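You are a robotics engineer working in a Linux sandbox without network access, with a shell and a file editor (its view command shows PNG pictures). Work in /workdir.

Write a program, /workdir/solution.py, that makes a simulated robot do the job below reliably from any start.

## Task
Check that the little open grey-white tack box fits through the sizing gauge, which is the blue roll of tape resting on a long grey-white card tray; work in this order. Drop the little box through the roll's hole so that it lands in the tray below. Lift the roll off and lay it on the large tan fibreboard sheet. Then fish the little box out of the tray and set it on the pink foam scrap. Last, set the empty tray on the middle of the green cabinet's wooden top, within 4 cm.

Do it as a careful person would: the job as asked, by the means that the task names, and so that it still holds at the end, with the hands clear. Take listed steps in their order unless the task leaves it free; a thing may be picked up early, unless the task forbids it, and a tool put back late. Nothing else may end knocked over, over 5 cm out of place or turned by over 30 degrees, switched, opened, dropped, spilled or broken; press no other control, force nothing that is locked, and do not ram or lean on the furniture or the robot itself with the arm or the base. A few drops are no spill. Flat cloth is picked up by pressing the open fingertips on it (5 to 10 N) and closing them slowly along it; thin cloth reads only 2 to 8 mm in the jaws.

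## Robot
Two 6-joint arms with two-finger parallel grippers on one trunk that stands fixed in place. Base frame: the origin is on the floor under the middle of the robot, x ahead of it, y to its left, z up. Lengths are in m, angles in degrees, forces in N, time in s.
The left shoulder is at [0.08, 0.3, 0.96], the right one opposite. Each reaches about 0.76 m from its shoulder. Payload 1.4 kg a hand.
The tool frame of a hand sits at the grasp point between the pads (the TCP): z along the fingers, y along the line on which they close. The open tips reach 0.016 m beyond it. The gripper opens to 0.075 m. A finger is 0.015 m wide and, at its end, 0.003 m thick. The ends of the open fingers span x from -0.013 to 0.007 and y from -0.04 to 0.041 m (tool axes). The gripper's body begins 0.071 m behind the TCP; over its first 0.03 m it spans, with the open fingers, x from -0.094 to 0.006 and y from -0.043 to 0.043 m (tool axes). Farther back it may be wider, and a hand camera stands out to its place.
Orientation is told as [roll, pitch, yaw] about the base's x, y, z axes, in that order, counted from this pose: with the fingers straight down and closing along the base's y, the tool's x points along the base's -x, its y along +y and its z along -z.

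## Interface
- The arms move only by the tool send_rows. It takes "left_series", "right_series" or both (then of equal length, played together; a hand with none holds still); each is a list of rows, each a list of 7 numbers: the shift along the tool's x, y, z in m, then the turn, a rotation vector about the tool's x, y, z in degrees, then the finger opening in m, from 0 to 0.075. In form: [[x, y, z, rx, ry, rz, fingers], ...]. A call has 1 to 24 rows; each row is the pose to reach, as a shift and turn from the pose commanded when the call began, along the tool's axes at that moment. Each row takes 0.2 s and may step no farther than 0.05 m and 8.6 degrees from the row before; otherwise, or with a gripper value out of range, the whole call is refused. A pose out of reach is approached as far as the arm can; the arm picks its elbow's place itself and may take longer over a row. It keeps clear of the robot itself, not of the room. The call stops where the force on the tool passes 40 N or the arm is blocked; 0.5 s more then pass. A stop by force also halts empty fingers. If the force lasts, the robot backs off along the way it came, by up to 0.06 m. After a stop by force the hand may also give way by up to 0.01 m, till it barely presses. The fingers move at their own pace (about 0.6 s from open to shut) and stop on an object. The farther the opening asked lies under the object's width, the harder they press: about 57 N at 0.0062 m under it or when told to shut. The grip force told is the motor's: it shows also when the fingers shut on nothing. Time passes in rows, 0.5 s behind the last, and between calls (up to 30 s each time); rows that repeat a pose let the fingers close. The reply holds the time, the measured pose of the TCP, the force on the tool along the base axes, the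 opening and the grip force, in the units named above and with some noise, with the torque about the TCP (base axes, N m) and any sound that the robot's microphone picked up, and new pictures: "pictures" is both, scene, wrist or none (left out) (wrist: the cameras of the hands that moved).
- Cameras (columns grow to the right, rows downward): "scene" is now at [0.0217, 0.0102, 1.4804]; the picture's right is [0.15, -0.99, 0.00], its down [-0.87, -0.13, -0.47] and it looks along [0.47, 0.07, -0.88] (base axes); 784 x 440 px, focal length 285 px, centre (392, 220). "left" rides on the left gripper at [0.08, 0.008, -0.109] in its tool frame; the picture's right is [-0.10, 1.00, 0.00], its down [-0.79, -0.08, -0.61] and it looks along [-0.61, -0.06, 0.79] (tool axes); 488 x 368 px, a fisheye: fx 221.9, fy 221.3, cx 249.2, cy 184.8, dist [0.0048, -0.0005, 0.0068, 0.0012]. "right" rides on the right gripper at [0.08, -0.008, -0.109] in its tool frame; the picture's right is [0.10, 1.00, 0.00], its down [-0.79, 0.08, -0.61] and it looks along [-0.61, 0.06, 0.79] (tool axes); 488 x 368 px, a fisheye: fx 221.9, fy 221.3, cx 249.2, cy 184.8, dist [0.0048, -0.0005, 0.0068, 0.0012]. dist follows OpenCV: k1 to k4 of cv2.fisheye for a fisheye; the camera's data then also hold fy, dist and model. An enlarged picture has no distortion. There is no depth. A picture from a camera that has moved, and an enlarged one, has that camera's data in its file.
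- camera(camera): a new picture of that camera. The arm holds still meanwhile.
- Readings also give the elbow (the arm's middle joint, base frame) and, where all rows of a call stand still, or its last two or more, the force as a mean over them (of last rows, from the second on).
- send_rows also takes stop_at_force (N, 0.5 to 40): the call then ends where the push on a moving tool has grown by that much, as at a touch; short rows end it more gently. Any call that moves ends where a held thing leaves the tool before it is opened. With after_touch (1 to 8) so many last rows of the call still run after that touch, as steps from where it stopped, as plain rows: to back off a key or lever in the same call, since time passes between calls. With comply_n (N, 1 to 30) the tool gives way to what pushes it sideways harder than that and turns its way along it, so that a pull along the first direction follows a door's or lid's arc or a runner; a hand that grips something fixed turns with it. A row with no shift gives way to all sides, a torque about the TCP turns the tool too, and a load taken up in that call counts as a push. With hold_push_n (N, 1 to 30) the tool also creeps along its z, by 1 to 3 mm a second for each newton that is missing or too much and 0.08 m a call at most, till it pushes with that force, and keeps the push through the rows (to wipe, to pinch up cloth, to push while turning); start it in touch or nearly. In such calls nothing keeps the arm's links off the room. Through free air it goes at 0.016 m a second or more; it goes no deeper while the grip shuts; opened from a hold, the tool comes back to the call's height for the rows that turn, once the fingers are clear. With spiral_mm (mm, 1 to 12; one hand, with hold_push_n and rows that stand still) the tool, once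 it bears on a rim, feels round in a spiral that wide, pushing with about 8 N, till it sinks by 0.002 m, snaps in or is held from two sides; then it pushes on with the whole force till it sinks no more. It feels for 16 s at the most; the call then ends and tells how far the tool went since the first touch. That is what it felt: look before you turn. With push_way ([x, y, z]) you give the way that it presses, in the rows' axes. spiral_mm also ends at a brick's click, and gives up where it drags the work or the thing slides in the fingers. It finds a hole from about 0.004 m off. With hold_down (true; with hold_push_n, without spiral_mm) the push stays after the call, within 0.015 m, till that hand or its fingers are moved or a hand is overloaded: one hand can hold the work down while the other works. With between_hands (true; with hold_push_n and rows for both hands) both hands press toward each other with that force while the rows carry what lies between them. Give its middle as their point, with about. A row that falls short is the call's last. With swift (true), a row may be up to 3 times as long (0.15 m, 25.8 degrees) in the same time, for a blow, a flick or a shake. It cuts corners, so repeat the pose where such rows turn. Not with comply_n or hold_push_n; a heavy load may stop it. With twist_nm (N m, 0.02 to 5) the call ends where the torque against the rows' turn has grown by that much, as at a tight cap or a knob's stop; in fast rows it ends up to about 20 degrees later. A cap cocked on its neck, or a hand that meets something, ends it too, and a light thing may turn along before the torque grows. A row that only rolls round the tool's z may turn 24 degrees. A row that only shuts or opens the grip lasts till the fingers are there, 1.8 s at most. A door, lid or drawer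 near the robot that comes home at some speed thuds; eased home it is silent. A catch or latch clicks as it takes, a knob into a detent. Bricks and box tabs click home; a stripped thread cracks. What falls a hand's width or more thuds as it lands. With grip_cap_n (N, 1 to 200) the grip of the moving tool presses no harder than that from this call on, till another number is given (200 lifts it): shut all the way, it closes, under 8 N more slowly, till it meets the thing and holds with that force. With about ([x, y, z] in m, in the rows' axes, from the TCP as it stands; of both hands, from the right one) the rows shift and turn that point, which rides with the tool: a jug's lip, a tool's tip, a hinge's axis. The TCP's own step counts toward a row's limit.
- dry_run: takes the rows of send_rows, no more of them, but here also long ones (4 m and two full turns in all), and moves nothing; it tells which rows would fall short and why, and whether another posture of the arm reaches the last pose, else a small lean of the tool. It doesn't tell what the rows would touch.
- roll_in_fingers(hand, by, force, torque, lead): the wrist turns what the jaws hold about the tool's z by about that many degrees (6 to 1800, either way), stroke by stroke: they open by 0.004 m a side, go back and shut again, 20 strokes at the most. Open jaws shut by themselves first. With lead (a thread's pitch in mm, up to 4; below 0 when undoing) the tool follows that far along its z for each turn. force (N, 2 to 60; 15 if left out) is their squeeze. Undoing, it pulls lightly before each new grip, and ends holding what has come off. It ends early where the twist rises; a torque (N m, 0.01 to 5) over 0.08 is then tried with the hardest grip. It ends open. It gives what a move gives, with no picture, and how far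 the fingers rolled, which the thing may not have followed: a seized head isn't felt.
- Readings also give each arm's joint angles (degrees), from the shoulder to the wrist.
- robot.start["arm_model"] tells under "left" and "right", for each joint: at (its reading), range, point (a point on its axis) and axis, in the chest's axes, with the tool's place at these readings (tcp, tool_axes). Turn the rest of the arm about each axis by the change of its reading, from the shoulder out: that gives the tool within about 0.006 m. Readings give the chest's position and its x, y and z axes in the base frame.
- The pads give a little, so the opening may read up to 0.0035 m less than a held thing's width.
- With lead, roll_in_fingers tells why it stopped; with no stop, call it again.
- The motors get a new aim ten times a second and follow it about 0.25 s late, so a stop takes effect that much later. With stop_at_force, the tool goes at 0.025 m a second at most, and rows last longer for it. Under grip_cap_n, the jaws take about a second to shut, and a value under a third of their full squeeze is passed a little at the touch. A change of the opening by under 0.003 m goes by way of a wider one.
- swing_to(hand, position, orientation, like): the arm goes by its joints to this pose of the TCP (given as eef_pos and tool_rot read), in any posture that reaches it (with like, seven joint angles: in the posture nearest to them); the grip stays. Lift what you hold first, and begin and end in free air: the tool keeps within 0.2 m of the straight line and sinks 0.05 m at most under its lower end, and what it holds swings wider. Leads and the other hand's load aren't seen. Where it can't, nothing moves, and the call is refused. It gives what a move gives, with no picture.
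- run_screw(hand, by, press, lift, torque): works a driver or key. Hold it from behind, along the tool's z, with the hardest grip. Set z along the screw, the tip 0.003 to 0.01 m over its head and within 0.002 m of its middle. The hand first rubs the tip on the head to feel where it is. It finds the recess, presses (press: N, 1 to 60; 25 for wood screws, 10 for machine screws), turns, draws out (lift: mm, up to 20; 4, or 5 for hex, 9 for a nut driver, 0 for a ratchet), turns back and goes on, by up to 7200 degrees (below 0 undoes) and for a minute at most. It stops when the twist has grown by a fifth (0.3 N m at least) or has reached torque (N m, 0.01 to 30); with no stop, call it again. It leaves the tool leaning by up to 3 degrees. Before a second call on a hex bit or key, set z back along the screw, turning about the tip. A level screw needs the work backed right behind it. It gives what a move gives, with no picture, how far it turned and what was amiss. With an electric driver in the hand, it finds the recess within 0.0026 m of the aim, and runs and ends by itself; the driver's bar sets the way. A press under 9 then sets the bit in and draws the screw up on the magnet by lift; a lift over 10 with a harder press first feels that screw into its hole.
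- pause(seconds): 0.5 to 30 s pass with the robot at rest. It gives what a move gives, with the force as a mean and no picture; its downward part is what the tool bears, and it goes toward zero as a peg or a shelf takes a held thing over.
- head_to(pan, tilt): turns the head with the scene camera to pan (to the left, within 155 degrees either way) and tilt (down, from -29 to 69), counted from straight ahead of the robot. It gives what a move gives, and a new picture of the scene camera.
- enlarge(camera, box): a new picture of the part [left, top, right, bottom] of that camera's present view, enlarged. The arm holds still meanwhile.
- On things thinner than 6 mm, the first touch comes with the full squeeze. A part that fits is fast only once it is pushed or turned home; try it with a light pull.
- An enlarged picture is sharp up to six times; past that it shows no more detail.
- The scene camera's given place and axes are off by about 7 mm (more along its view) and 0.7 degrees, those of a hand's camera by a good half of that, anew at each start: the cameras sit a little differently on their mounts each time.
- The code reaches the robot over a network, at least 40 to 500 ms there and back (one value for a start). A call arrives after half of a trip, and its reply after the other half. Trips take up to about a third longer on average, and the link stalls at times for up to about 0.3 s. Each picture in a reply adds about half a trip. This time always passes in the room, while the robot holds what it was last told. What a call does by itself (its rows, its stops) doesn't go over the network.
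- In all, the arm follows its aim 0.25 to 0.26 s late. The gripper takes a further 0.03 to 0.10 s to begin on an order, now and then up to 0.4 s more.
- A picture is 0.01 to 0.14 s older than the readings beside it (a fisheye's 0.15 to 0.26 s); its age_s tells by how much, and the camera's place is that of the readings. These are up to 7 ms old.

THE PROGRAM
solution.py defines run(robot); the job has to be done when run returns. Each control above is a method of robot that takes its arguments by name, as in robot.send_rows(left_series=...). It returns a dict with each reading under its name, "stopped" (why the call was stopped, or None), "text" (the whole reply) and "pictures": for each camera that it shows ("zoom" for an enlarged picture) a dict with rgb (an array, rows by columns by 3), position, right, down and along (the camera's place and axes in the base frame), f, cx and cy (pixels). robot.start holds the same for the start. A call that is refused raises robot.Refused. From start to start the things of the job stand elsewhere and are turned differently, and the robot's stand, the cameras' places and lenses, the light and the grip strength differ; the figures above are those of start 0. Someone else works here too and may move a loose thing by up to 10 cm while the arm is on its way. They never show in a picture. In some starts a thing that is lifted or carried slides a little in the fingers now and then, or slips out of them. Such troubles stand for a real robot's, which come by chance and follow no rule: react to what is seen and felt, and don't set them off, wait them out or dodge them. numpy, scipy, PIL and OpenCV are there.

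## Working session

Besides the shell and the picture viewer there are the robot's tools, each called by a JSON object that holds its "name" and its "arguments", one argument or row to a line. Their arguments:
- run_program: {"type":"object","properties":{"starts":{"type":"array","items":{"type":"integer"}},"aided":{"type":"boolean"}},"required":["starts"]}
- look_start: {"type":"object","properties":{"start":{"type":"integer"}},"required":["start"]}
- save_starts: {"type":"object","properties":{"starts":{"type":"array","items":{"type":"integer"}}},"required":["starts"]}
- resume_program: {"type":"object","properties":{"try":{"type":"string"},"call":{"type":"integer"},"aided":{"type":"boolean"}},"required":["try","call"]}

Start 0 reads:
time: 0.0
left_eef_pos: [0.3975, 0.302, 0.8857]
left_tool_rot: [0.1, -0.1, -0.1]
left_force: [-0.1, -0.1, 0.7]
left_moment: [0.0, 0.02, 0.01]
left_finger_gap: 0.075
left_grip_force: 0.0
left_joint angles: [-0.3, 26.7, 0.0, 93.1, 60.1, 90.1, -0.4]
left_elbow: [0.1988, 0.301, 1.196]
right_eef_pos: [0.3987, -0.2997, 0.8847]
right_tool_rot: [-0.4, -0.4, 0.6]
right_force: [0.4, 0.0, 0.1]
right_moment: [0.02, 0.0, 0.01]
right_finger_gap: 0.075
right_grip_force: 0.1
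right_joint angles: [0.3, 26.7, 0.0, 93.2, 59.6, 90.4, -0.3]
right_elbow: [0.1991, -0.2991, 1.196]
chest position: [-0.0001, 0.0, 0.96]
chest axes: [[1.0, 0.0, 0.0], [0.0, 1.0, 0.0], [0.0, 0.0, 1.0]]
head pan, tilt: [8.6, 61.7]
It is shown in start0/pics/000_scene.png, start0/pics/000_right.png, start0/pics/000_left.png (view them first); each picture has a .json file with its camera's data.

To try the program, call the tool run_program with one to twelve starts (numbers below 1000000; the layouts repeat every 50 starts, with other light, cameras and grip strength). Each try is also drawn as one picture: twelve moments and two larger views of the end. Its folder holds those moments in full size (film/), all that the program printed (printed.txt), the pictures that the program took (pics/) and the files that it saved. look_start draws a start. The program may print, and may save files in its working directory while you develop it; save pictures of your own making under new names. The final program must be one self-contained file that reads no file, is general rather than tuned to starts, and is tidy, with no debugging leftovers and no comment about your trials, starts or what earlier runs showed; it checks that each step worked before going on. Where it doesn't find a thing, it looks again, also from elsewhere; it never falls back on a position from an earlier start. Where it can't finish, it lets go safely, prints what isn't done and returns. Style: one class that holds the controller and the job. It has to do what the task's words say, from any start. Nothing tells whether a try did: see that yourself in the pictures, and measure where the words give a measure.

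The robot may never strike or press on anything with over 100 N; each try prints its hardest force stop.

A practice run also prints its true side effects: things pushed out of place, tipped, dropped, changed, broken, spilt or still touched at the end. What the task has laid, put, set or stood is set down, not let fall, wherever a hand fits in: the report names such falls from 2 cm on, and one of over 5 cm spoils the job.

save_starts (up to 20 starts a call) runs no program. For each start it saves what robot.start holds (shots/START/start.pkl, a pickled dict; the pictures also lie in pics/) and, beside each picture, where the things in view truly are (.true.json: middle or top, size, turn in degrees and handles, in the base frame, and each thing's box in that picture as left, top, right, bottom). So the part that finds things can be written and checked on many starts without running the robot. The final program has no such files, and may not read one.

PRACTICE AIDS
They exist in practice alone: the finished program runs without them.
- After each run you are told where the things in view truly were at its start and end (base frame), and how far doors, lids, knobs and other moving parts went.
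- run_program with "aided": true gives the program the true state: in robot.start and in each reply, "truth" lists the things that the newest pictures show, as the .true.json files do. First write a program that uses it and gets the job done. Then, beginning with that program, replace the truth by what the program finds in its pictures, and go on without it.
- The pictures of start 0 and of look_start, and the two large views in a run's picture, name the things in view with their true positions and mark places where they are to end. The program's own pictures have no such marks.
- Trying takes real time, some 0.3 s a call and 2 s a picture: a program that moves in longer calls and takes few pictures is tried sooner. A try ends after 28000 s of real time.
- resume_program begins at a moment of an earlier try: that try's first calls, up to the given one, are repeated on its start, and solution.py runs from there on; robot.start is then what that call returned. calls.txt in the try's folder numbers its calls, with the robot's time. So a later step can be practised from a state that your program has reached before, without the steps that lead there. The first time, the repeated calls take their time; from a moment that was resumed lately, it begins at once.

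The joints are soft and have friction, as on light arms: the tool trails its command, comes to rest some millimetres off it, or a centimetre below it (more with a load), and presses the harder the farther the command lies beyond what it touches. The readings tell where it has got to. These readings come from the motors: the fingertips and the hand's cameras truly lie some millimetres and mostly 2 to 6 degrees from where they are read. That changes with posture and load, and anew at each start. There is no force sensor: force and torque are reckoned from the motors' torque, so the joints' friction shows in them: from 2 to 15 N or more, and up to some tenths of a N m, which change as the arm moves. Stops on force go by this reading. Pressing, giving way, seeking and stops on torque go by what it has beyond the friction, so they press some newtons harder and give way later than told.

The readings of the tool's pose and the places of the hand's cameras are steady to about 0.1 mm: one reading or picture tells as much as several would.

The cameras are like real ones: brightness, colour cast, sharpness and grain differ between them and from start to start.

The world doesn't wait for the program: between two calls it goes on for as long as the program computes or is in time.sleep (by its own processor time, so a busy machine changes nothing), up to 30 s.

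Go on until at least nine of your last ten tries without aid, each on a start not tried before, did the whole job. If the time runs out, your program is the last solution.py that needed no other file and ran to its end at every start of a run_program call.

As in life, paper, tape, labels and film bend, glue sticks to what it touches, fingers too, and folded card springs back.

```bash
cd /workdir; ls -laR . | head -50; cat start0/pics/*.json; nproc; free -g; python3 -V; python3 -c "import cv2, scipy, numpy; print(cv2.__version__, scipy.__version__, numpy.__version__)"; pip list 2>/dev/null
```

```text
.:
total 16
drwxr-xr-x  4 agent agent 4096 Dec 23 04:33 .
drwxr-xr-x 22 root  root  4096 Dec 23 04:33 ..
drwxr-xr-x  2 agent agent 4096 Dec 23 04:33 pics
drwxr-xr-x  3 agent agent 4096 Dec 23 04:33 start0

./pics:
total 8
drwxr-xr-x 2 agent agent 4096 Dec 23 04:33 .
drwxr-xr-x 4 agent agent 4096 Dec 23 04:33 ..

./start0:
total 12
drwxr-xr-x 3 agent agent 4096 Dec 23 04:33 .
drwxr-xr-x 4 agent agent 4096 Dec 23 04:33 ..
drwxr-xr-x 2 agent agent 4096 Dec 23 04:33 pics

./start0/pics:
total 1016
drwxr-xr-x 2 agent agent   4096 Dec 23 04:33 .
drwxr-xr-x 3 agent agent   4096 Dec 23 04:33 ..
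-rw-r--r-- 1 agent agent    274 Jan  1  1970 000_left.json
-rw-r--r-- 1 agent agent 249593 Jan  1  1970 000_left.png
-rw-r--r-- 1 agent agent    274 Jan  1  1970 000_right.json
-rw-r--r-- 1 agent agent 251849 Jan  1  1970 000_right.png
-rw-r--r-- 1 agent agent    198 Jan  1  1970 000_scene.json
-rw-r--r-- 1 agent agent 515098 Jan  1  1970 000_scene.png
{"position": [0.3169, 0.3107, 0.9938], "right": [0.0984, 0.9952, -0.001], "down": [0.786, -0.0771, 0.6134], "along": [0.6103, -0.0612, -0.7897], "f": 221.9, "cx": 249.2, "cy": 184.8, "fy": 221.3, "dist": [0.0048, -0.0005, 0.0068, 0.0012], "model": "fisheye", "age_s": 0.192}{"position": [0.318, -0.3077, 0.9927], "right": [-0.1089, 0.994, -0.0099], "down": [0.7822, 0.0919, 0.6162], "along": [0.6134, 0.0593, -0.7875], "f": 221.9, "cx": 249.2, "cy": 184.8, "fy": 221.3, "dist": [0.0048, -0.0005, 0.0068, 0.0012], "model": "fisheye", "age_s": 0.211}{"position": [0.0217, 0.0102, 1.4804], "right": [0.1492, -0.9888, 0.0], "down": [-0.8707, -0.1314, -0.4739], "along": [0.4686, 0.0707, -0.8806], "f": 284.7, "cx": 392.0, "cy": 220.0, "age_s": 0.054}2
               total        used        free      shared  buff/cache   available
Mem:               3           0           3           0           0           3
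Swap:              0           0           0
Python 3.13.15
4.12.0 1.16.1 2.3.5
```

View /workdir/start0/pics/000_scene.png

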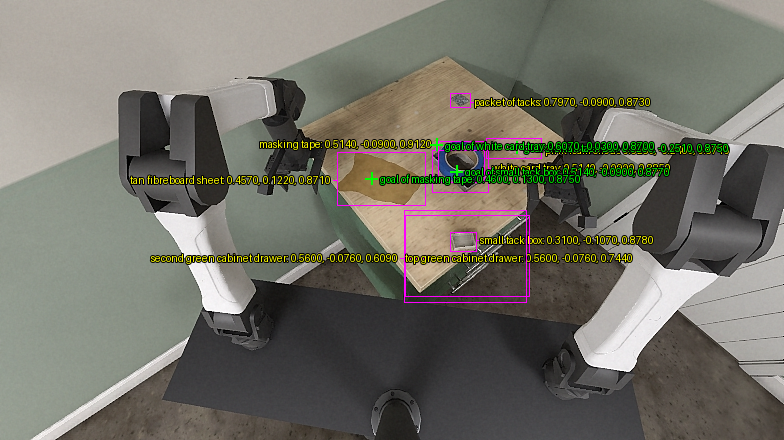

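View /workdir/start0/pics/000_left.png

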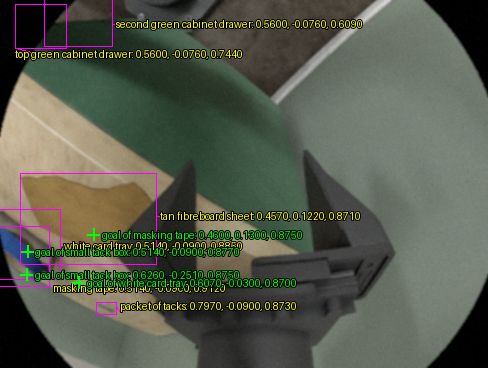

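View /workdir/start0/pics/000_right.png

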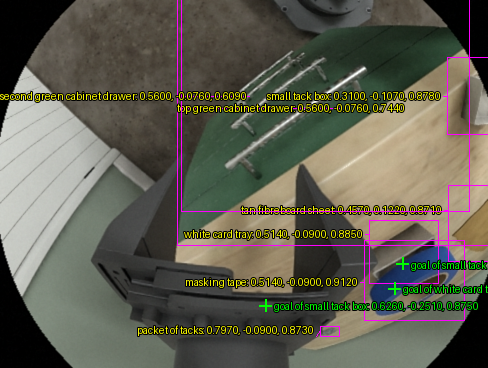

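{"name": "save_starts", "arguments": {
  "starts": [0,1,2,3,4,5,6,7,8,9,10,11,12,13,14,15,16,17,18,19]
}}

```text
shots/0: start.pkl, pics/000_scene.true.json, pics/000_right.true.json, pics/000_left.true.json
shots/1: start.pkl, pics/000_scene.true.json, pics/000_right.true.json, pics/000_left.true.json
shots/2: start.pkl, pics/000_scene.true.json, pics/000_right.true.json, pics/000_left.true.json
shots/3: start.pkl, pics/000_scene.true.json, pics/000_right.true.json, pics/000_left.true.json
shots/4: start.pkl, pics/000_scene.true.json, pics/000_right.true.json, pics/000_left.true.json
shots/5: start.pkl, pics/000_scene.true.json, pics/000_right.true.json, pics/000_left.true.json
shots/6: start.pkl, pics/000_scene.true.json, pics/000_right.true.json, pics/000_left.true.json
shots/7: start.pkl, pics/000_scene.true.json, pics/000_right.true.json, pics/000_left.true.json
shots/8: start.pkl, pics/000_scene.true.json, pics/000_right.true.json, pics/000_left.true.json
shots/9: start.pkl, pics/000_scene.true.json, pics/000_right.true.json, pics/000_left.true.json
shots/10: start.pkl, pics/000_scene.true.json, pics/000_right.true.json, pics/000_left.true.json
shots/11: start.pkl, pics/000_scene.true.json, pics/000_right.true.json, pics/000_left.true.json
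shots/12: start.pkl, pics/000_scene.true.json, pics/000_right.true.json, pics/000_left.true.json
shots/13: start.pkl, pics/000_scene.true.json, pics/000_right.true.json, pics/000_left.true.json
shots/14: start.pkl, pics/000_scene.true.json, pics/000_right.true.json, pics/000_left.true.json
shots/15: start.pkl, pics/000_scene.true.json, pics/000_right.true.json, pics/000_left.true.json
shots/16: start.pkl, pics/000_scene.true.json, pics/000_right.true.json, pics/000_left.true.json
shots/17: start.pkl, pics/000_scene.true.json, pics/000_right.true.json, pics/000_left.true.json
shots/18: start.pkl, pics/000_scene.true.json, pics/000_right.true.json, pics/000_left.true.json
shots/19: start.pkl, pics/000_scene.true.json, pics/000_right.true.json, pics/000_left.true.json
```

{"name": "look_start", "arguments": {
  "start": 1
}}

```text
time: 0.0
left_eef_pos: [0.3055, 0.3014, 0.8859]
left_tool_rot: [0.4, 0.0, -0.3]
left_force: [-0.5, -0.5, 0.0]
left_moment: [0.0, -0.01, -0.01]
left_finger_gap: 0.0749
left_grip_force: 0.0
left_joint angles: [0.0, 7.8, 0.0, 118.2, 54.0, 90.4, -0.3]
left_elbow: [0.1162, 0.2999, 1.222]
right_eef_pos: [0.398, -0.3026, 0.8845]
right_tool_rot: [-0.3, -0.3, 0.0]
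right_force: [-0.6, -0.3, -0.6]
right_moment: [0.0, -0.04, -0.02]
right_finger_gap: 0.0749
right_grip_force: 0.1
right_joint angles: [-0.3, 26.7, 0.0, 93.3, 59.7, 90.3, -0.3]
right_elbow: [0.1991, -0.3009, 1.1958]
chest position: [-0.0003, -0.0001, 0.9599]
chest axes: [[1.0, 0.0, 0.0], [0.0, 1.0, 0.0], [0.0, 0.0, 1.0]]
head pan, tilt: [-8.8, 61.5]
pictures: runs/002_start1/pics/000_scene.png, runs/002_start1/pics/000_right.png, runs/002_start1/pics/000_left.png
```

```bash
cd /workdir; cat shots/0/pics/000_scene.true.json; echo; ls shots/0 shots/0/pics; python3 -c "
import pickle
d=pickle.load(open('shots/0/start.pkl','rb'))
for k,v in d.items():
    if k=='pictures':
        for c,p in v.items(): print(c,{a:(b if a!='rgb' else b.shape) for a,b in p.items()})
    else: print(k,repr(v))
"
```

```text
{"time_s": 0.0, "things": [{"name": "small tack box", "centre": [0.31, -0.107, 0.878], "size": [0.05, 0.036, 0.016], "yaw": 105.0, "tilt": 0, "foot_top_z": [0.87, 0.886], "box": [450, 232, 476, 251]}, {"name": "white card tray", "centre": [0.514, -0.09, 0.885], "size": [0.135, 0.075, 0.03], "yaw": -135.0, "tilt": 0, "foot_top_z": [0.87, 0.9], "box": [432, 150, 488, 192]}, {"name": "masking tape", "centre": [0.514, -0.09, 0.912], "size": [0.112, 0.112, 0.025], "yaw": -135.0, "tilt": 0, "foot_top_z": [0.9, 0.925], "box": [438, 141, 484, 182]}, {"name": "tan fibreboard sheet", "centre": [0.457, 0.122, 0.871], "size": [0.21, 0.164, 0.002], "yaw": 62.0, "tilt": 0, "foot_top_z": [0.87, 0.872], "box": [337, 152, 425, 205]}, {"name": "pink foam offcut", "centre": [0.625, -0.24, 0.871], "size": [0.106, 0.111, 0.002], "yaw": -135.0, "tilt": 0, "foot_top_z": [0.87, 0.872], "box": [486, 138, 541, 158]}, {"name": "green cabinet worktop", "top": [0.607, -0.03, 0.87], "size": [0.592, 0.56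], "yaw": -45.0}, {"name": "top green cabinet drawer", "centre": [0.56, -0.076, 0.744], "handles": [[0.396, -0.24, 0.761]], "moves": "slides", "axis": [-0.71, -0.71, 0.0], "now": 0.0, "shut_open": [0.0, 0.445], "box": [405, 215, 529, 296]}, {"name": "second green cabinet drawer", "centre": [0.56, -0.076, 0.609], "handles": [[0.396, -0.24, 0.625]], "moves": "slides", "axis": [-0.71, -0.71, 0.0], "now": 0.0, "shut_open": [0.0, 0.445], "box": [404, 210, 526, 302]}, {"name": "packet of tacks", "centre": [0.797, -0.09, 0.873], "size": [0.049, 0.044, 0.007], "yaw": -135.0, "tilt": 0, "foot_top_z": [0.87, 0.877], "box": [450, 93, 470, 107]}]}
shots/0:
pics
start.pkl

shots/0/pics:
000_left.json
000_left.png
000_left.true.json
000_right.json
000_right.png
000_right.true.json
000_scene.json
000_scene.png
000_scene.true.json
stopped None
text 'time: 0.0\nleft_eef_pos: [0.3975, 0.302, 0.8857]\nleft_tool_rot: [0.1, -0.1, -0.1]\nleft_force: [-0.1, -0.1, 0.7]\nleft_moment: [0.0, 0.02, 0.01]\nleft_finger_gap: 0.075\nleft_grip_force: 0.0\nleft_joint angles: [-0.3, 26.7, 0.0, 93.1, 60.1, 90.1, -0.4]\nleft_elbow: [0.1988, 0.301, 1.196]\nright_eef_pos: [0.3987, -0.2997, 0.8847]\nright_tool_rot: [-0.4, -0.4, 0.6]\nright_force: [0.4, 0.0, 0.1]\nright_moment: [0.02, 0.0, 0.01]\nright_finger_gap: 0.075\nright_grip_force: 0.1\nright_joint angles: [0.3, 26.7, 0.0, 93.2, 59.6, 90.4, -0.3]\nright_elbow: [0.1991, -0.2991, 1.196]\nchest position: [-0.0001, 0.0, 0.96]\nchest axes: [[1.0, 0.0, 0.0], [0.0, 1.0, 0.0], [0.0, 0.0, 1.0]]\nhead pan, tilt: [8.6, 61.7]'
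time 0.0
left_eef_pos [0.3975, 0.302, 0.8857]
left_tool_rot [0.1, -0.1, -0.1]
left_force [-0.1, -0.1, 0.7]
left_moment [0.0, 0.02, 0.01]
left_finger_gap 0.075
left_grip_force 0.0
left_joint angles [-0.3, 26.7, 0.0, 93.1, 60.1, 90.1, -0.4]
left_elbow [0.1988, 0.301, 1.196]
right_eef_pos [0.3987, -0.2997, 0.8847]
right_tool_rot [-0.4, -0.4, 0.6]
right_force [0.4, 0.0, 0.1]
right_moment [0.02, 0.0, 0.01]
right_finger_gap 0.075
right_grip_force 0.1
right_joint angles [0.3, 26.7, 0.0, 93.2, 59.6, 90.4, -0.3]
right_elbow [0.1991, -0.2991, 1.196]
chest position [-0.0001, 0.0, 0.96]
chest axes [[1.0, 0.0, 0.0], [0.0, 1.0, 0.0], [0.0, 0.0, 1.0]]
head pan, tilt [8.6, 61.7]
scene {'position': array([0.0217, 0.0102, 1.4804]), 'right': array([ 0.1492, -0.9888,  0.    ]), 'down': array([-0.8707, -0.1314, -0.4739]), 'along': array([ 0.4686,  0.0707, -0.8806]), 'f': 284.7, 'cx': 392.0, 'cy': 220.0, 'age_s': 0.054, 'rgb': (440, 784, 3)}
right {'position': array([ 0.318 , -0.3077,  0.9927]), 'right': array([-0.1089,  0.994 , -0.0099]), 'down': array([0.7822, 0.0919, 0.6162]), 'along': array([ 0.6134,  0.0593, -0.7875]), 'f': 221.9, 'cx': 249.2, 'cy': 184.8, 'fy': 221.3, 'dist': array([ 0.0048, -0.0005,  0.0068,  0.0012]), 'model': 'fisheye', 'age_s': 0.211, 'rgb': (368, 488, 3)}
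left {'position': array([0.3169, 0.3107, 0.9938]), 'right': array([ 0.0984,  0.9952, -0.001 ]), 'down': array([ 0.786 , -0.0771,  0.6134]), 'along': array([ 0.6103, -0.0612, -0.7897]), 'f': 221.9, 'cx': 249.2, 'cy': 184.8, 'fy': 221.3, 'dist': array([ 0.0048, -0.0005,  0.0068,  0.0012]), 'model': 'fisheye', 'age_s': 0.192, 'rgb': (368, 488, 3)}
arm_model {'left': {'at': [-0.27, 26.69, 0.0, 93.11, 60.07, 90.06, -0.35], 'range': [[-148.0, 173.0], [-88.0, 118.0], [0.0, 0.0], [2.0, 175.0], [-88.0, 88.0], [2.0, 178.0], [-118.0, 118.0]], 'point': [[0.06, 0.3, -0.0409], [0.08, 0.3001, 0.0], [0.08, 0.3001, 0.0], [0.1986, 0.3006, 0.2359], [0.441, 0.3018, 0.1662], [0.4807, 0.302, 0.0923], [0.4412, 0.3018, 0.0569]], 'axis': [[0.0, 0.0, -1.0], [-0.0047, 1.0, 0.0], [0.0, 0.0, 0.0], [-0.0047, 1.0, 0.0], [-0.0047, 1.0, 0.0], [1.0, 0.0047, 0.0023], [-0.0023, -0.001, 1.0]], 'slides': [False, False, False, False, False, False, False], 'tcp': [0.3975, 0.302, -0.0742], 'tool_axes': [[-1.0, 0.0014, -0.0023], [0.0014, 1.0, 0.001], [0.0023, 0.001, -1.0]]}, 'right': {'at': [0.3, 26.75, 0.0, 93.23, 59.63, 90.42, -0.33], 'range': [[-148.0, 173.0], [-88.0, 118.0], [0.0, 0.0], [2.0, 175.0], [-88.0, 88.0], [2.0, 178.0], [-118.0, 118.0]], 'point': [[0.06, -0.3, -0.0409], [0.08, -0.2999, 0.0], [0.08, -0.2999, 0.0], [0.1988, -0.2992, 0.2358], [0.441, -0.298, 0.1653], [0.481, -0.2978, 0.0916], [0.4418, -0.2982, 0.056]], 'axis': [[0.0, 0.0, 1.0], [-0.0053, 1.0, 0.0], [0.0, 0.0, 0.0], [-0.0053, 1.0, 0.0], [-0.0053, 1.0, 0.0], [-1.0, -0.0053, -0.0069], [0.007, -0.0072, -1.0]], 'slides': [False, False, False, False, False, False, False], 'tcp': [0.3987, -0.2997, -0.0753], 'tool_axes': [[-0.9999, -0.0111, -0.0069], [-0.011, 0.9999, -0.0073], [0.007, -0.0072, -1.0]]}}
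```

{"name": "save_starts", "arguments": {
  "starts": [20,21,22,23,24,25,26,27,28,29,30,31,32,33,34,35,36,37,38,39]
}}

```text
shots/20: start.pkl, pics/000_scene.true.json, pics/000_right.true.json, pics/000_left.true.json
shots/21: start.pkl, pics/000_scene.true.json, pics/000_right.true.json, pics/000_left.true.json
shots/22: start.pkl, pics/000_scene.true.json, pics/000_right.true.json, pics/000_left.true.json
shots/23: start.pkl, pics/000_scene.true.json, pics/000_right.true.json, pics/000_left.true.json
shots/24: start.pkl, pics/000_scene.true.json, pics/000_right.true.json, pics/000_left.true.json
shots/25: start.pkl, pics/000_scene.true.json, pics/000_right.true.json, pics/000_left.true.json
shots/26: start.pkl, pics/000_scene.true.json, pics/000_right.true.json, pics/000_left.true.json
shots/27: start.pkl, pics/000_scene.true.json, pics/000_right.true.json, pics/000_left.true.json
shots/28: start.pkl, pics/000_scene.true.json, pics/000_right.true.json, pics/000_left.true.json
shots/29: start.pkl, pics/000_scene.true.json, pics/000_right.true.json, pics/000_left.true.json
shots/30: start.pkl, pics/000_scene.true.json, pics/000_right.true.json, pics/000_left.true.json
shots/31: start.pkl, pics/000_scene.true.json, pics/000_right.true.json, pics/000_left.true.json
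shots/32: start.pkl, pics/000_scene.true.json, pics/000_right.true.json, pics/000_left.true.json
shots/33: start.pkl, pics/000_scene.true.json, pics/000_right.true.json, pics/000_left.true.json
shots/34: start.pkl, pics/000_scene.true.json, pics/000_right.true.json, pics/000_left.true.json
shots/35: start.pkl, pics/000_scene.true.json, pics/000_right.true.json, pics/000_left.true.json
shots/36: start.pkl, pics/000_scene.true.json, pics/000_right.true.json, pics/000_left.true.json
shots/37: start.pkl, pics/000_scene.true.json, pics/000_right.true.json, pics/000_left.true.json
shots/38: start.pkl, pics/000_scene.true.json, pics/000_right.true.json, pics/000_left.true.json
shots/39: start.pkl, pics/000_scene.true.json, pics/000_right.true.json, pics/000_left.true.json
```

```bash
cd /workdir; mkdir -p dev; cat > dev/summ.py <<'E'
import json,pickle,glob,numpy as np
for s in range(40):
    T={}
    for c in ['left','right','scene']:
        for t in json.load(open(f'shots/{s}/pics/000_{c}.true.json'))['things']: T[t['name']]=t
    d=pickle.load(open(f'shots/{s}/start.pkl','rb'))
    print(s,'L',d['left_eef_pos'],'R',d['right_eef_pos'],d['head pan, tilt'],d['pictures']['scene']['f'], d['chest position'])
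    for n,t in T.items():
        if 'drawer' in n: continue
        print('    ',n,t.get('centre',t.get('top')),t.get('size'),t.get('yaw'),t.get('tilt'))
E
python3 dev/summ.py | head -130
```

```text
0 L [0.3975, 0.302, 0.8857] R [0.3987, -0.2997, 0.8847] [8.6, 61.7] 284.7 [-0.0001, 0.0, 0.96]
     small tack box [0.31, -0.107, 0.878] [0.05, 0.036, 0.016] 105.0 0
     white card tray [0.514, -0.09, 0.885] [0.135, 0.075, 0.03] -135.0 0
     masking tape [0.514, -0.09, 0.912] [0.112, 0.112, 0.025] -135.0 0
     tan fibreboard sheet [0.457, 0.122, 0.871] [0.21, 0.164, 0.002] 62.0 0
     pink foam offcut [0.625, -0.24, 0.871] [0.106, 0.111, 0.002] -135.0 0
     green cabinet worktop [0.607, -0.03, 0.87] [0.592, 0.56] -45.0 None
     packet of tacks [0.797, -0.09, 0.873] [0.049, 0.044, 0.007] -135.0 0
1 L [0.3055, 0.3014, 0.8859] R [0.398, -0.3026, 0.8845] [-8.8, 61.5] 362.0 [-0.0003, -0.0001, 0.9599]
     small tack box [0.407, -0.145, 0.878] [0.05, 0.036, 0.016] 147.0 0
     white card tray [0.554, -0.059, 0.885] [0.135, 0.075, 0.03] -135.0 0
     masking tape [0.554, -0.059, 0.912] [0.112, 0.112, 0.025] -135.0 0
     tan fibreboard sheet [0.359, 0.087, 0.871] [0.21, 0.164, 0.002] -55.0 0
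     pink foam offcut [0.684, -0.187, 0.871] [0.106, 0.111, 0.002] 19.0 0
     green cabinet worktop [0.607, 0.041, 0.87] [0.592, 0.56] -45.0 None
2 L [0.3974, 0.2997, 0.8857] R [0.398, -0.2995, 0.8847] [19.1, 55.1] 351.6 [0.0001, 0.0001, 0.96]
     small tack box [0.33, -0.069, 0.878] [0.05, 0.036, 0.016] -75.0 0
     white card tray [0.482, -0.058, 0.885] [0.135, 0.075, 0.03] -135.0 0
     masking tape [0.482, -0.058, 0.912] [0.112, 0.112, 0.025] -135.0 0
     tan fibreboard sheet [0.382, 0.084, 0.871] [0.21, 0.164, 0.002] -135.0 0
     pink foam offcut [0.658, -0.199, 0.871] [0.106, 0.111, 0.002] 0.0 0
     green cabinet worktop [0.607, -0.03, 0.87] [0.592, 0.56] -45.0 None
     packet of tacks [0.765, -0.058, 0.873] [0.049, 0.044, 0.007] -135.0 0
3 L [0.3976, 0.3029, 0.8854] R [0.3977, -0.2995, 0.8846] [8.1, 58.3] 304.5 [0.0, 0.0002, 0.9599]
     small tack box [0.355, -0.058, 0.878] [0.05, 0.036, 0.016] 159.0 0
     white card tray [0.547, -0.122, 0.885] [0.135, 0.075, 0.03] -135.0 0
     masking tape [0.547, -0.122, 0.912] [0.112, 0.112, 0.025] -135.0 0
     tan fibreboard sheet [0.421, 0.086, 0.871] [0.21, 0.164, 0.002] -126.0 0
     pink foam offcut [0.57, -0.28, 0.871] [0.106, 0.111, 0.002] -171.0 0
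     green cabinet worktop [0.607, -0.03, 0.87] [0.592, 0.56] -45.0 None
4 L [0.3064, 0.3006, 0.8844] R [0.3981, -0.3029, 0.8839] [6.1, 64.7] 362.8 [-0.0, -0.0, 0.96]
     small tack box [0.382, -0.103, 0.878] [0.05, 0.036, 0.016] -157.0 0
     white card tray [0.506, -0.011, 0.885] [0.135, 0.075, 0.03] -135.0 0
     masking tape [0.506, -0.011, 0.912] [0.112, 0.112, 0.025] -135.0 0
     tan fibreboard sheet [0.405, 0.131, 0.871] [0.21, 0.164, 0.002] -135.0 0
     pink foam offcut [0.652, -0.253, 0.871] [0.106, 0.111, 0.002] 163.0 0
     green cabinet worktop [0.607, 0.041, 0.87] [0.592, 0.56] -45.0 None
5 L [0.3905, 0.3, 0.8857] R [0.3973, -0.3027, 0.8843] [13.1, 53.9] 334.6 [-0.0001, -0.0002, 0.9599]
     small tack box [0.412, -0.14, 0.878] [0.05, 0.036, 0.016] -118.0 0
     white card tray [0.501, -0.006, 0.885] [0.135, 0.075, 0.03] -135.0 0
     masking tape [0.501, -0.006, 0.912] [0.112, 0.112, 0.025] -135.0 0
     tan fibreboard sheet [0.423, 0.179, 0.871] [0.21, 0.164, 0.002] 33.0 0
     pink foam offcut [0.56, -0.188, 0.871] [0.106, 0.111, 0.002] -43.0 0
     green cabinet worktop [0.607, 0.041, 0.87] [0.592, 0.56] -45.0 None
6 L [0.3072, 0.3009, 0.8852] R [0.3975, -0.2997, 0.8847] [1.7, 55.0] 285.3 [0.0001, 0.0, 0.9599]
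     small tack box [0.52, -0.096, 0.878] [0.05, 0.036, 0.016] 147.0 0
     white card tray [0.571, 0.006, 0.885] [0.135, 0.075, 0.03] -135.0 0
     masking tape [0.571, 0.006, 0.912] [0.112, 0.112, 0.025] -135.0 0
     tan fibreboard sheet [0.39, 0.102, 0.871] [0.21, 0.164, 0.002] 40.0 0
     pink foam offcut [0.703, -0.081, 0.871] [0.106, 0.111, 0.002] 87.0 0
     green cabinet worktop [0.677, 0.112, 0.87] [0.592, 0.56] -45.0 None
7 L [0.3981, 0.2994, 0.8858] R [0.3974, -0.3021, 0.8845] [20.8, 58.9] 331.7 [0.0001, 0.0, 0.9601]
     small tack box [0.435, 0.103, 0.878] [0.05, 0.036, 0.016] 31.0 0
     white card tray [0.652, 0.055, 0.885] [0.135, 0.075, 0.03] -135.0 0
     masking tape [0.652, 0.055, 0.912] [0.112, 0.112, 0.025] -135.0 0
     tan fibreboard sheet [0.573, 0.238, 0.871] [0.21, 0.164, 0.002] -119.0 0
     pink foam offcut [0.77, -0.159, 0.871] [0.106, 0.111, 0.002] 123.0 0
     green cabinet worktop [0.748, 0.112, 0.87] [0.592, 0.56] -45.0 None
8 L [0.3061, 0.2981, 0.8856] R [0.3991, -0.3001, 0.8849] [12.1, 50.0] 295.2 [-0.0, 0.0002, 0.96]
     small tack box [0.374, -0.025, 0.878] [0.05, 0.036, 0.016] 116.0 0
     white card tray [0.538, -0.028, 0.885] [0.135, 0.075, 0.03] -135.0 0
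     masking tape [0.538, -0.028, 0.912] [0.112, 0.112, 0.025] -135.0 0
     tan fibreboard sheet [0.465, 0.189, 0.871] [0.21, 0.164, 0.002] 138.0 0
     pink foam offcut [0.637, -0.09, 0.871] [0.106, 0.111, 0.002] 175.0 0
     green cabinet worktop [0.642, 0.076, 0.87] [0.592, 0.56] -45.0 None
9 L [0.3972, 0.301, 0.8857] R [0.3983, -0.3, 0.8841] [-10.6, 47.7] 307.4 [-0.0001, -0.0001, 0.9601]
     small tack box [0.527, 0.006, 0.878] [0.05, 0.036, 0.016] 59.0 0
     white card tray [0.65, -0.135, 0.885] [0.135, 0.075, 0.03] -180.0 0
     masking tape [0.65, -0.135, 0.912] [0.112, 0.112, 0.025] 180.0 0
     tan fibreboard sheet [0.681, 0.031, 0.871] [0.21, 0.164, 0.002] 0.0 0
     pink foam offcut [0.644, -0.391, 0.871] [0.106, 0.111, 0.002] 23.0 0
     green cabinet worktop [0.758, -0.2, 0.87] [0.592, 0.56] -90.0 None
10 L [0.3071, 0.2996, 0.8849] R [0.3991, -0.2993, 0.8843] [16.9, 66.4] 331.6 [-0.0, -0.0, 0.9599]
     small tack box [0.416, -0.034, 0.878] [0.05, 0.036, 0.016] 161.0 0
     white card tray [0.559, -0.064, 0.885] [0.135, 0.075, 0.03] -135.0 0
     masking tape [0.559, -0.064, 0.912] [0.112, 0.112, 0.025] -135.0 0
     tan fibreboard sheet [0.45, 0.187, 0.871] [0.21, 0.164, 0.002] -129.0 0
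     pink foam offcut [0.676, -0.119, 0.871] [0.106, 0.111, 0.002] -163.0 0
     green cabinet worktop [0.607, 0.041, 0.87] [0.592, 0.56] -45.0 None
11 L [0.3069, 0.3016, 0.8855] R [0.3972, -0.3022, 0.8844] [20.6, 58.3] 281.9 [-0.0001, 0.0001, 0.96]
     small tack box [0.395, -0.052, 0.878] [0.05, 0.036, 0.016] 65.0 0
     white card tray [0.515, 0.05, 0.885] [0.135, 0.075, 0.03] -135.0 0
     masking tape [0.515, 0.05, 0.912] [0.112, 0.112, 0.025] -135.0 0
     tan fibreboard sheet [0.481, 0.228, 0.871] [0.21, 0.164, 0.002] 36.0 0
     pink foam offcut [0.578, -0.144, 0.871] [0.106, 0.111, 0.002] 114.0 0
     green cabinet worktop [0.642, 0.076, 0.87] [0.592, 0.56] -45.0 None
12 L [0.3055, 0.3012, 0.8846] R [0.3965, -0.2999, 0.8843] [4.6, 56.5] 306.6 [0.0, 0.0, 0.96]
     small tack box [0.345, -0.066, 0.878] [0.05, 0.036, 0.016] -158.0 0
     white card tray [0.501, -0.064, 0.885] [0.135, 0.075, 0.03] -135.0 0
     masking tape [0.501, -0.064, 0.912] [0.112, 0.112, 0.025] -135.0 0
     tan fibreboard sheet [0.427, 0.121, 0.871] [0.21, 0.164, 0.002] -21.0 0
     pink foam offcut [0.677, -0.139, 0.871] [0.106, 0.111, 0.002] -133.0 0
     green cabinet worktop [0.607, 0.041, 0.87] [0.592, 0.56] -45.0 None
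13 L [0.3967, 0.3032, 0.8858] R [0.3977, -0.2997, 0.8843] [-16.9, 57.0] 265.3 [0.0002, -0.0001, 0.9599]
     small tack box [0.315, -0.072, 0.878] [0.05, 0.036, 0.016] -121.0 0
     white card tray [0.504, -0.08, 0.885] [0.135, 0.075, 0.03] -135.0 0
     masking tape [0.504, -0.08, 0.912] [0.112, 0.112, 0.025] -135.0 0
     tan fibreboard sheet [0.429, 0.087, 0.871] [0.21, 0.164, 0.002] -32.0 0
     pink foam offcut [0.509, -0.198, 0.871] [0.106, 0.111, 0.002] 22.0 0
     green cabinet worktop [0.607, -0.03, 0.87] [0.592, 0.56] -45.0 None
     packet of tacks [0.787, -0.08, 0.873] [0.049, 0.044, 0.007] -135.0 0
14 L [0.3064, 0.3025, 0.8848] R [0.3976, -0.3008, 0.8843] [-1.1, 58.0] 272.5 [-0.0001, -0.0, 0.96]
     small tack box [0.507, -0.179, 0.878] [0.05, 0.036, 0.016] 163.0 0
     white card tray [0.559, -0.064, 0.885] [0.135, 0.075, 0.03] -135.0 0
     masking tape [0.559, -0.064, 0.912] [0.112, 0.112, 0.025] -135.0 0
     tan fibreboard sheet [0.42, 0.093, 0.871] [0.21, 0.164, 0.002] 135.0 0
     pink foam offcut [0.661, -0.151, 0.871] [0.106, 0.111, 0.002] 37.0 0
     green cabinet worktop [0.607, 0.041, 0.87] [0.592, 0.56] -45.0 None
15 L [0.394, 0.3023, 0.891] R [0.3965, -0.3021, 0.8842] [-5.1, 50.7] 307.2 [0.0, -0.0001, 0.9596]
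     small tack box [0.379, 0.068, 0.878] [0.05, 0.036, 0.016] -21.0 0
     white card tray [0.569, 0.067, 0.885] [0.135, 0.075, 0.03] -135.0 0
     masking tape [0.569, 0.067, 0.912] [0.112, 0.112, 0.025] -135.0 0
     tan fibreboard sheet [0.498, 0.231, 0.871] [0.21, 0.164, 0.002] -131.0 0
     pink foam offcut [0.634, -0.174, 0.871] [0.106, 0.111, 0.002] -76.0 0
     green cabinet worktop [0.677, 0.112, 0.87] [0.592, 0.56] -45.0 None
16 L [0.3983, 0.2991, 0.8854] R [0.3973, -0.303, 0.8843] [10.1, 60.8] 319.9 [-0.0001, -0.0, 0.96]
     small tack box [0.324, -0.129, 0.878] [0.05, 0.036, 0.016] 113.0 0
     white card tray [0.508, -0.129, 0.885] [0.135, 0.075, 0.03] -135.0 0
     masking tape [0.508, -0.129, 0.912] [0.112, 0.112, 0.025] -135.0 0
     tan fibreboard sheet [0.454, 0.034, 0.871] [0.21, 0.164, 0.002] 45.0 0
     pink foam offcut [0.591, -0.341, 0.871] [0.106, 0.111, 0.002] 104.0 0
     green cabinet worktop [0.607, -0.03, 0.87] [0.592, 0.56] -45.0 None
     packet of tacks [0.79, -0.129, 0.873] [0.049, 0.044, 0.007] -135.0 0
17 L [0.399, 0.2995, 0.8905] R [0.398, -0.3002, 0.8845] [-4.2, 56.5] 299.4 [0.0, 0.0002, 0.9598]
     small tack box [0.537, -0.175, 0.878] [0.05, 0.036, 0.016] 86.0 0
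     white card tray [0.585, -0.052, 0.885] [0.135, 0.075, 0.03] -135.0 0
     masking tape [0.585, -0.052, 0.912] [0.112, 0.112, 0.025] -135.0 0
     tan fibreboard sheet [0.522, 0.143, 0.871] [0.21, 0.164, 0.002] 137.0 0
     pink foam offcut [0.706, -0.125, 0.871] [0.106, 0.111, 0.002] -59.0 0
     green cabinet worktop [0.642, 0.006, 0.87] [0.592, 0.56] -45.0 None
```

```bash
cd /workdir; cat > dev/mont.py <<'E'
import pickle,numpy as np,cv2,sys
def mont(ims,nc):
    h=max(i.shape[0] for i in ims);w=max(i.shape[1] for i in ims)
    nr=(len(ims)+nc-1)//nc
    M=np.zeros((nr*h,nc*w,3),np.uint8)
    for k,i in enumerate(ims):
        M[k//nc*h:k//nc*h+i.shape[0],k%nc*w:k%nc*w+i.shape[1]]=i
    return M
if __name__=='__main__':
  for b in range(0,40,20):
    ims=[]
    for s in range(b,b+20):
        d=pickle.load(open(f'shots/{s}/start.pkl','rb'))
        im=d['pictures']['scene']['rgb'][20:330,200:600].copy()
        cv2.putText(im,str(s),(5,20),0,0.7,(255,255,0),2)
        ims.append(im)
    cv2.imwrite(f'dev/m{b}.png',mont(ims,5)[...,::-1])
E
python3 dev/mont.py
```

```text
(no output)
```

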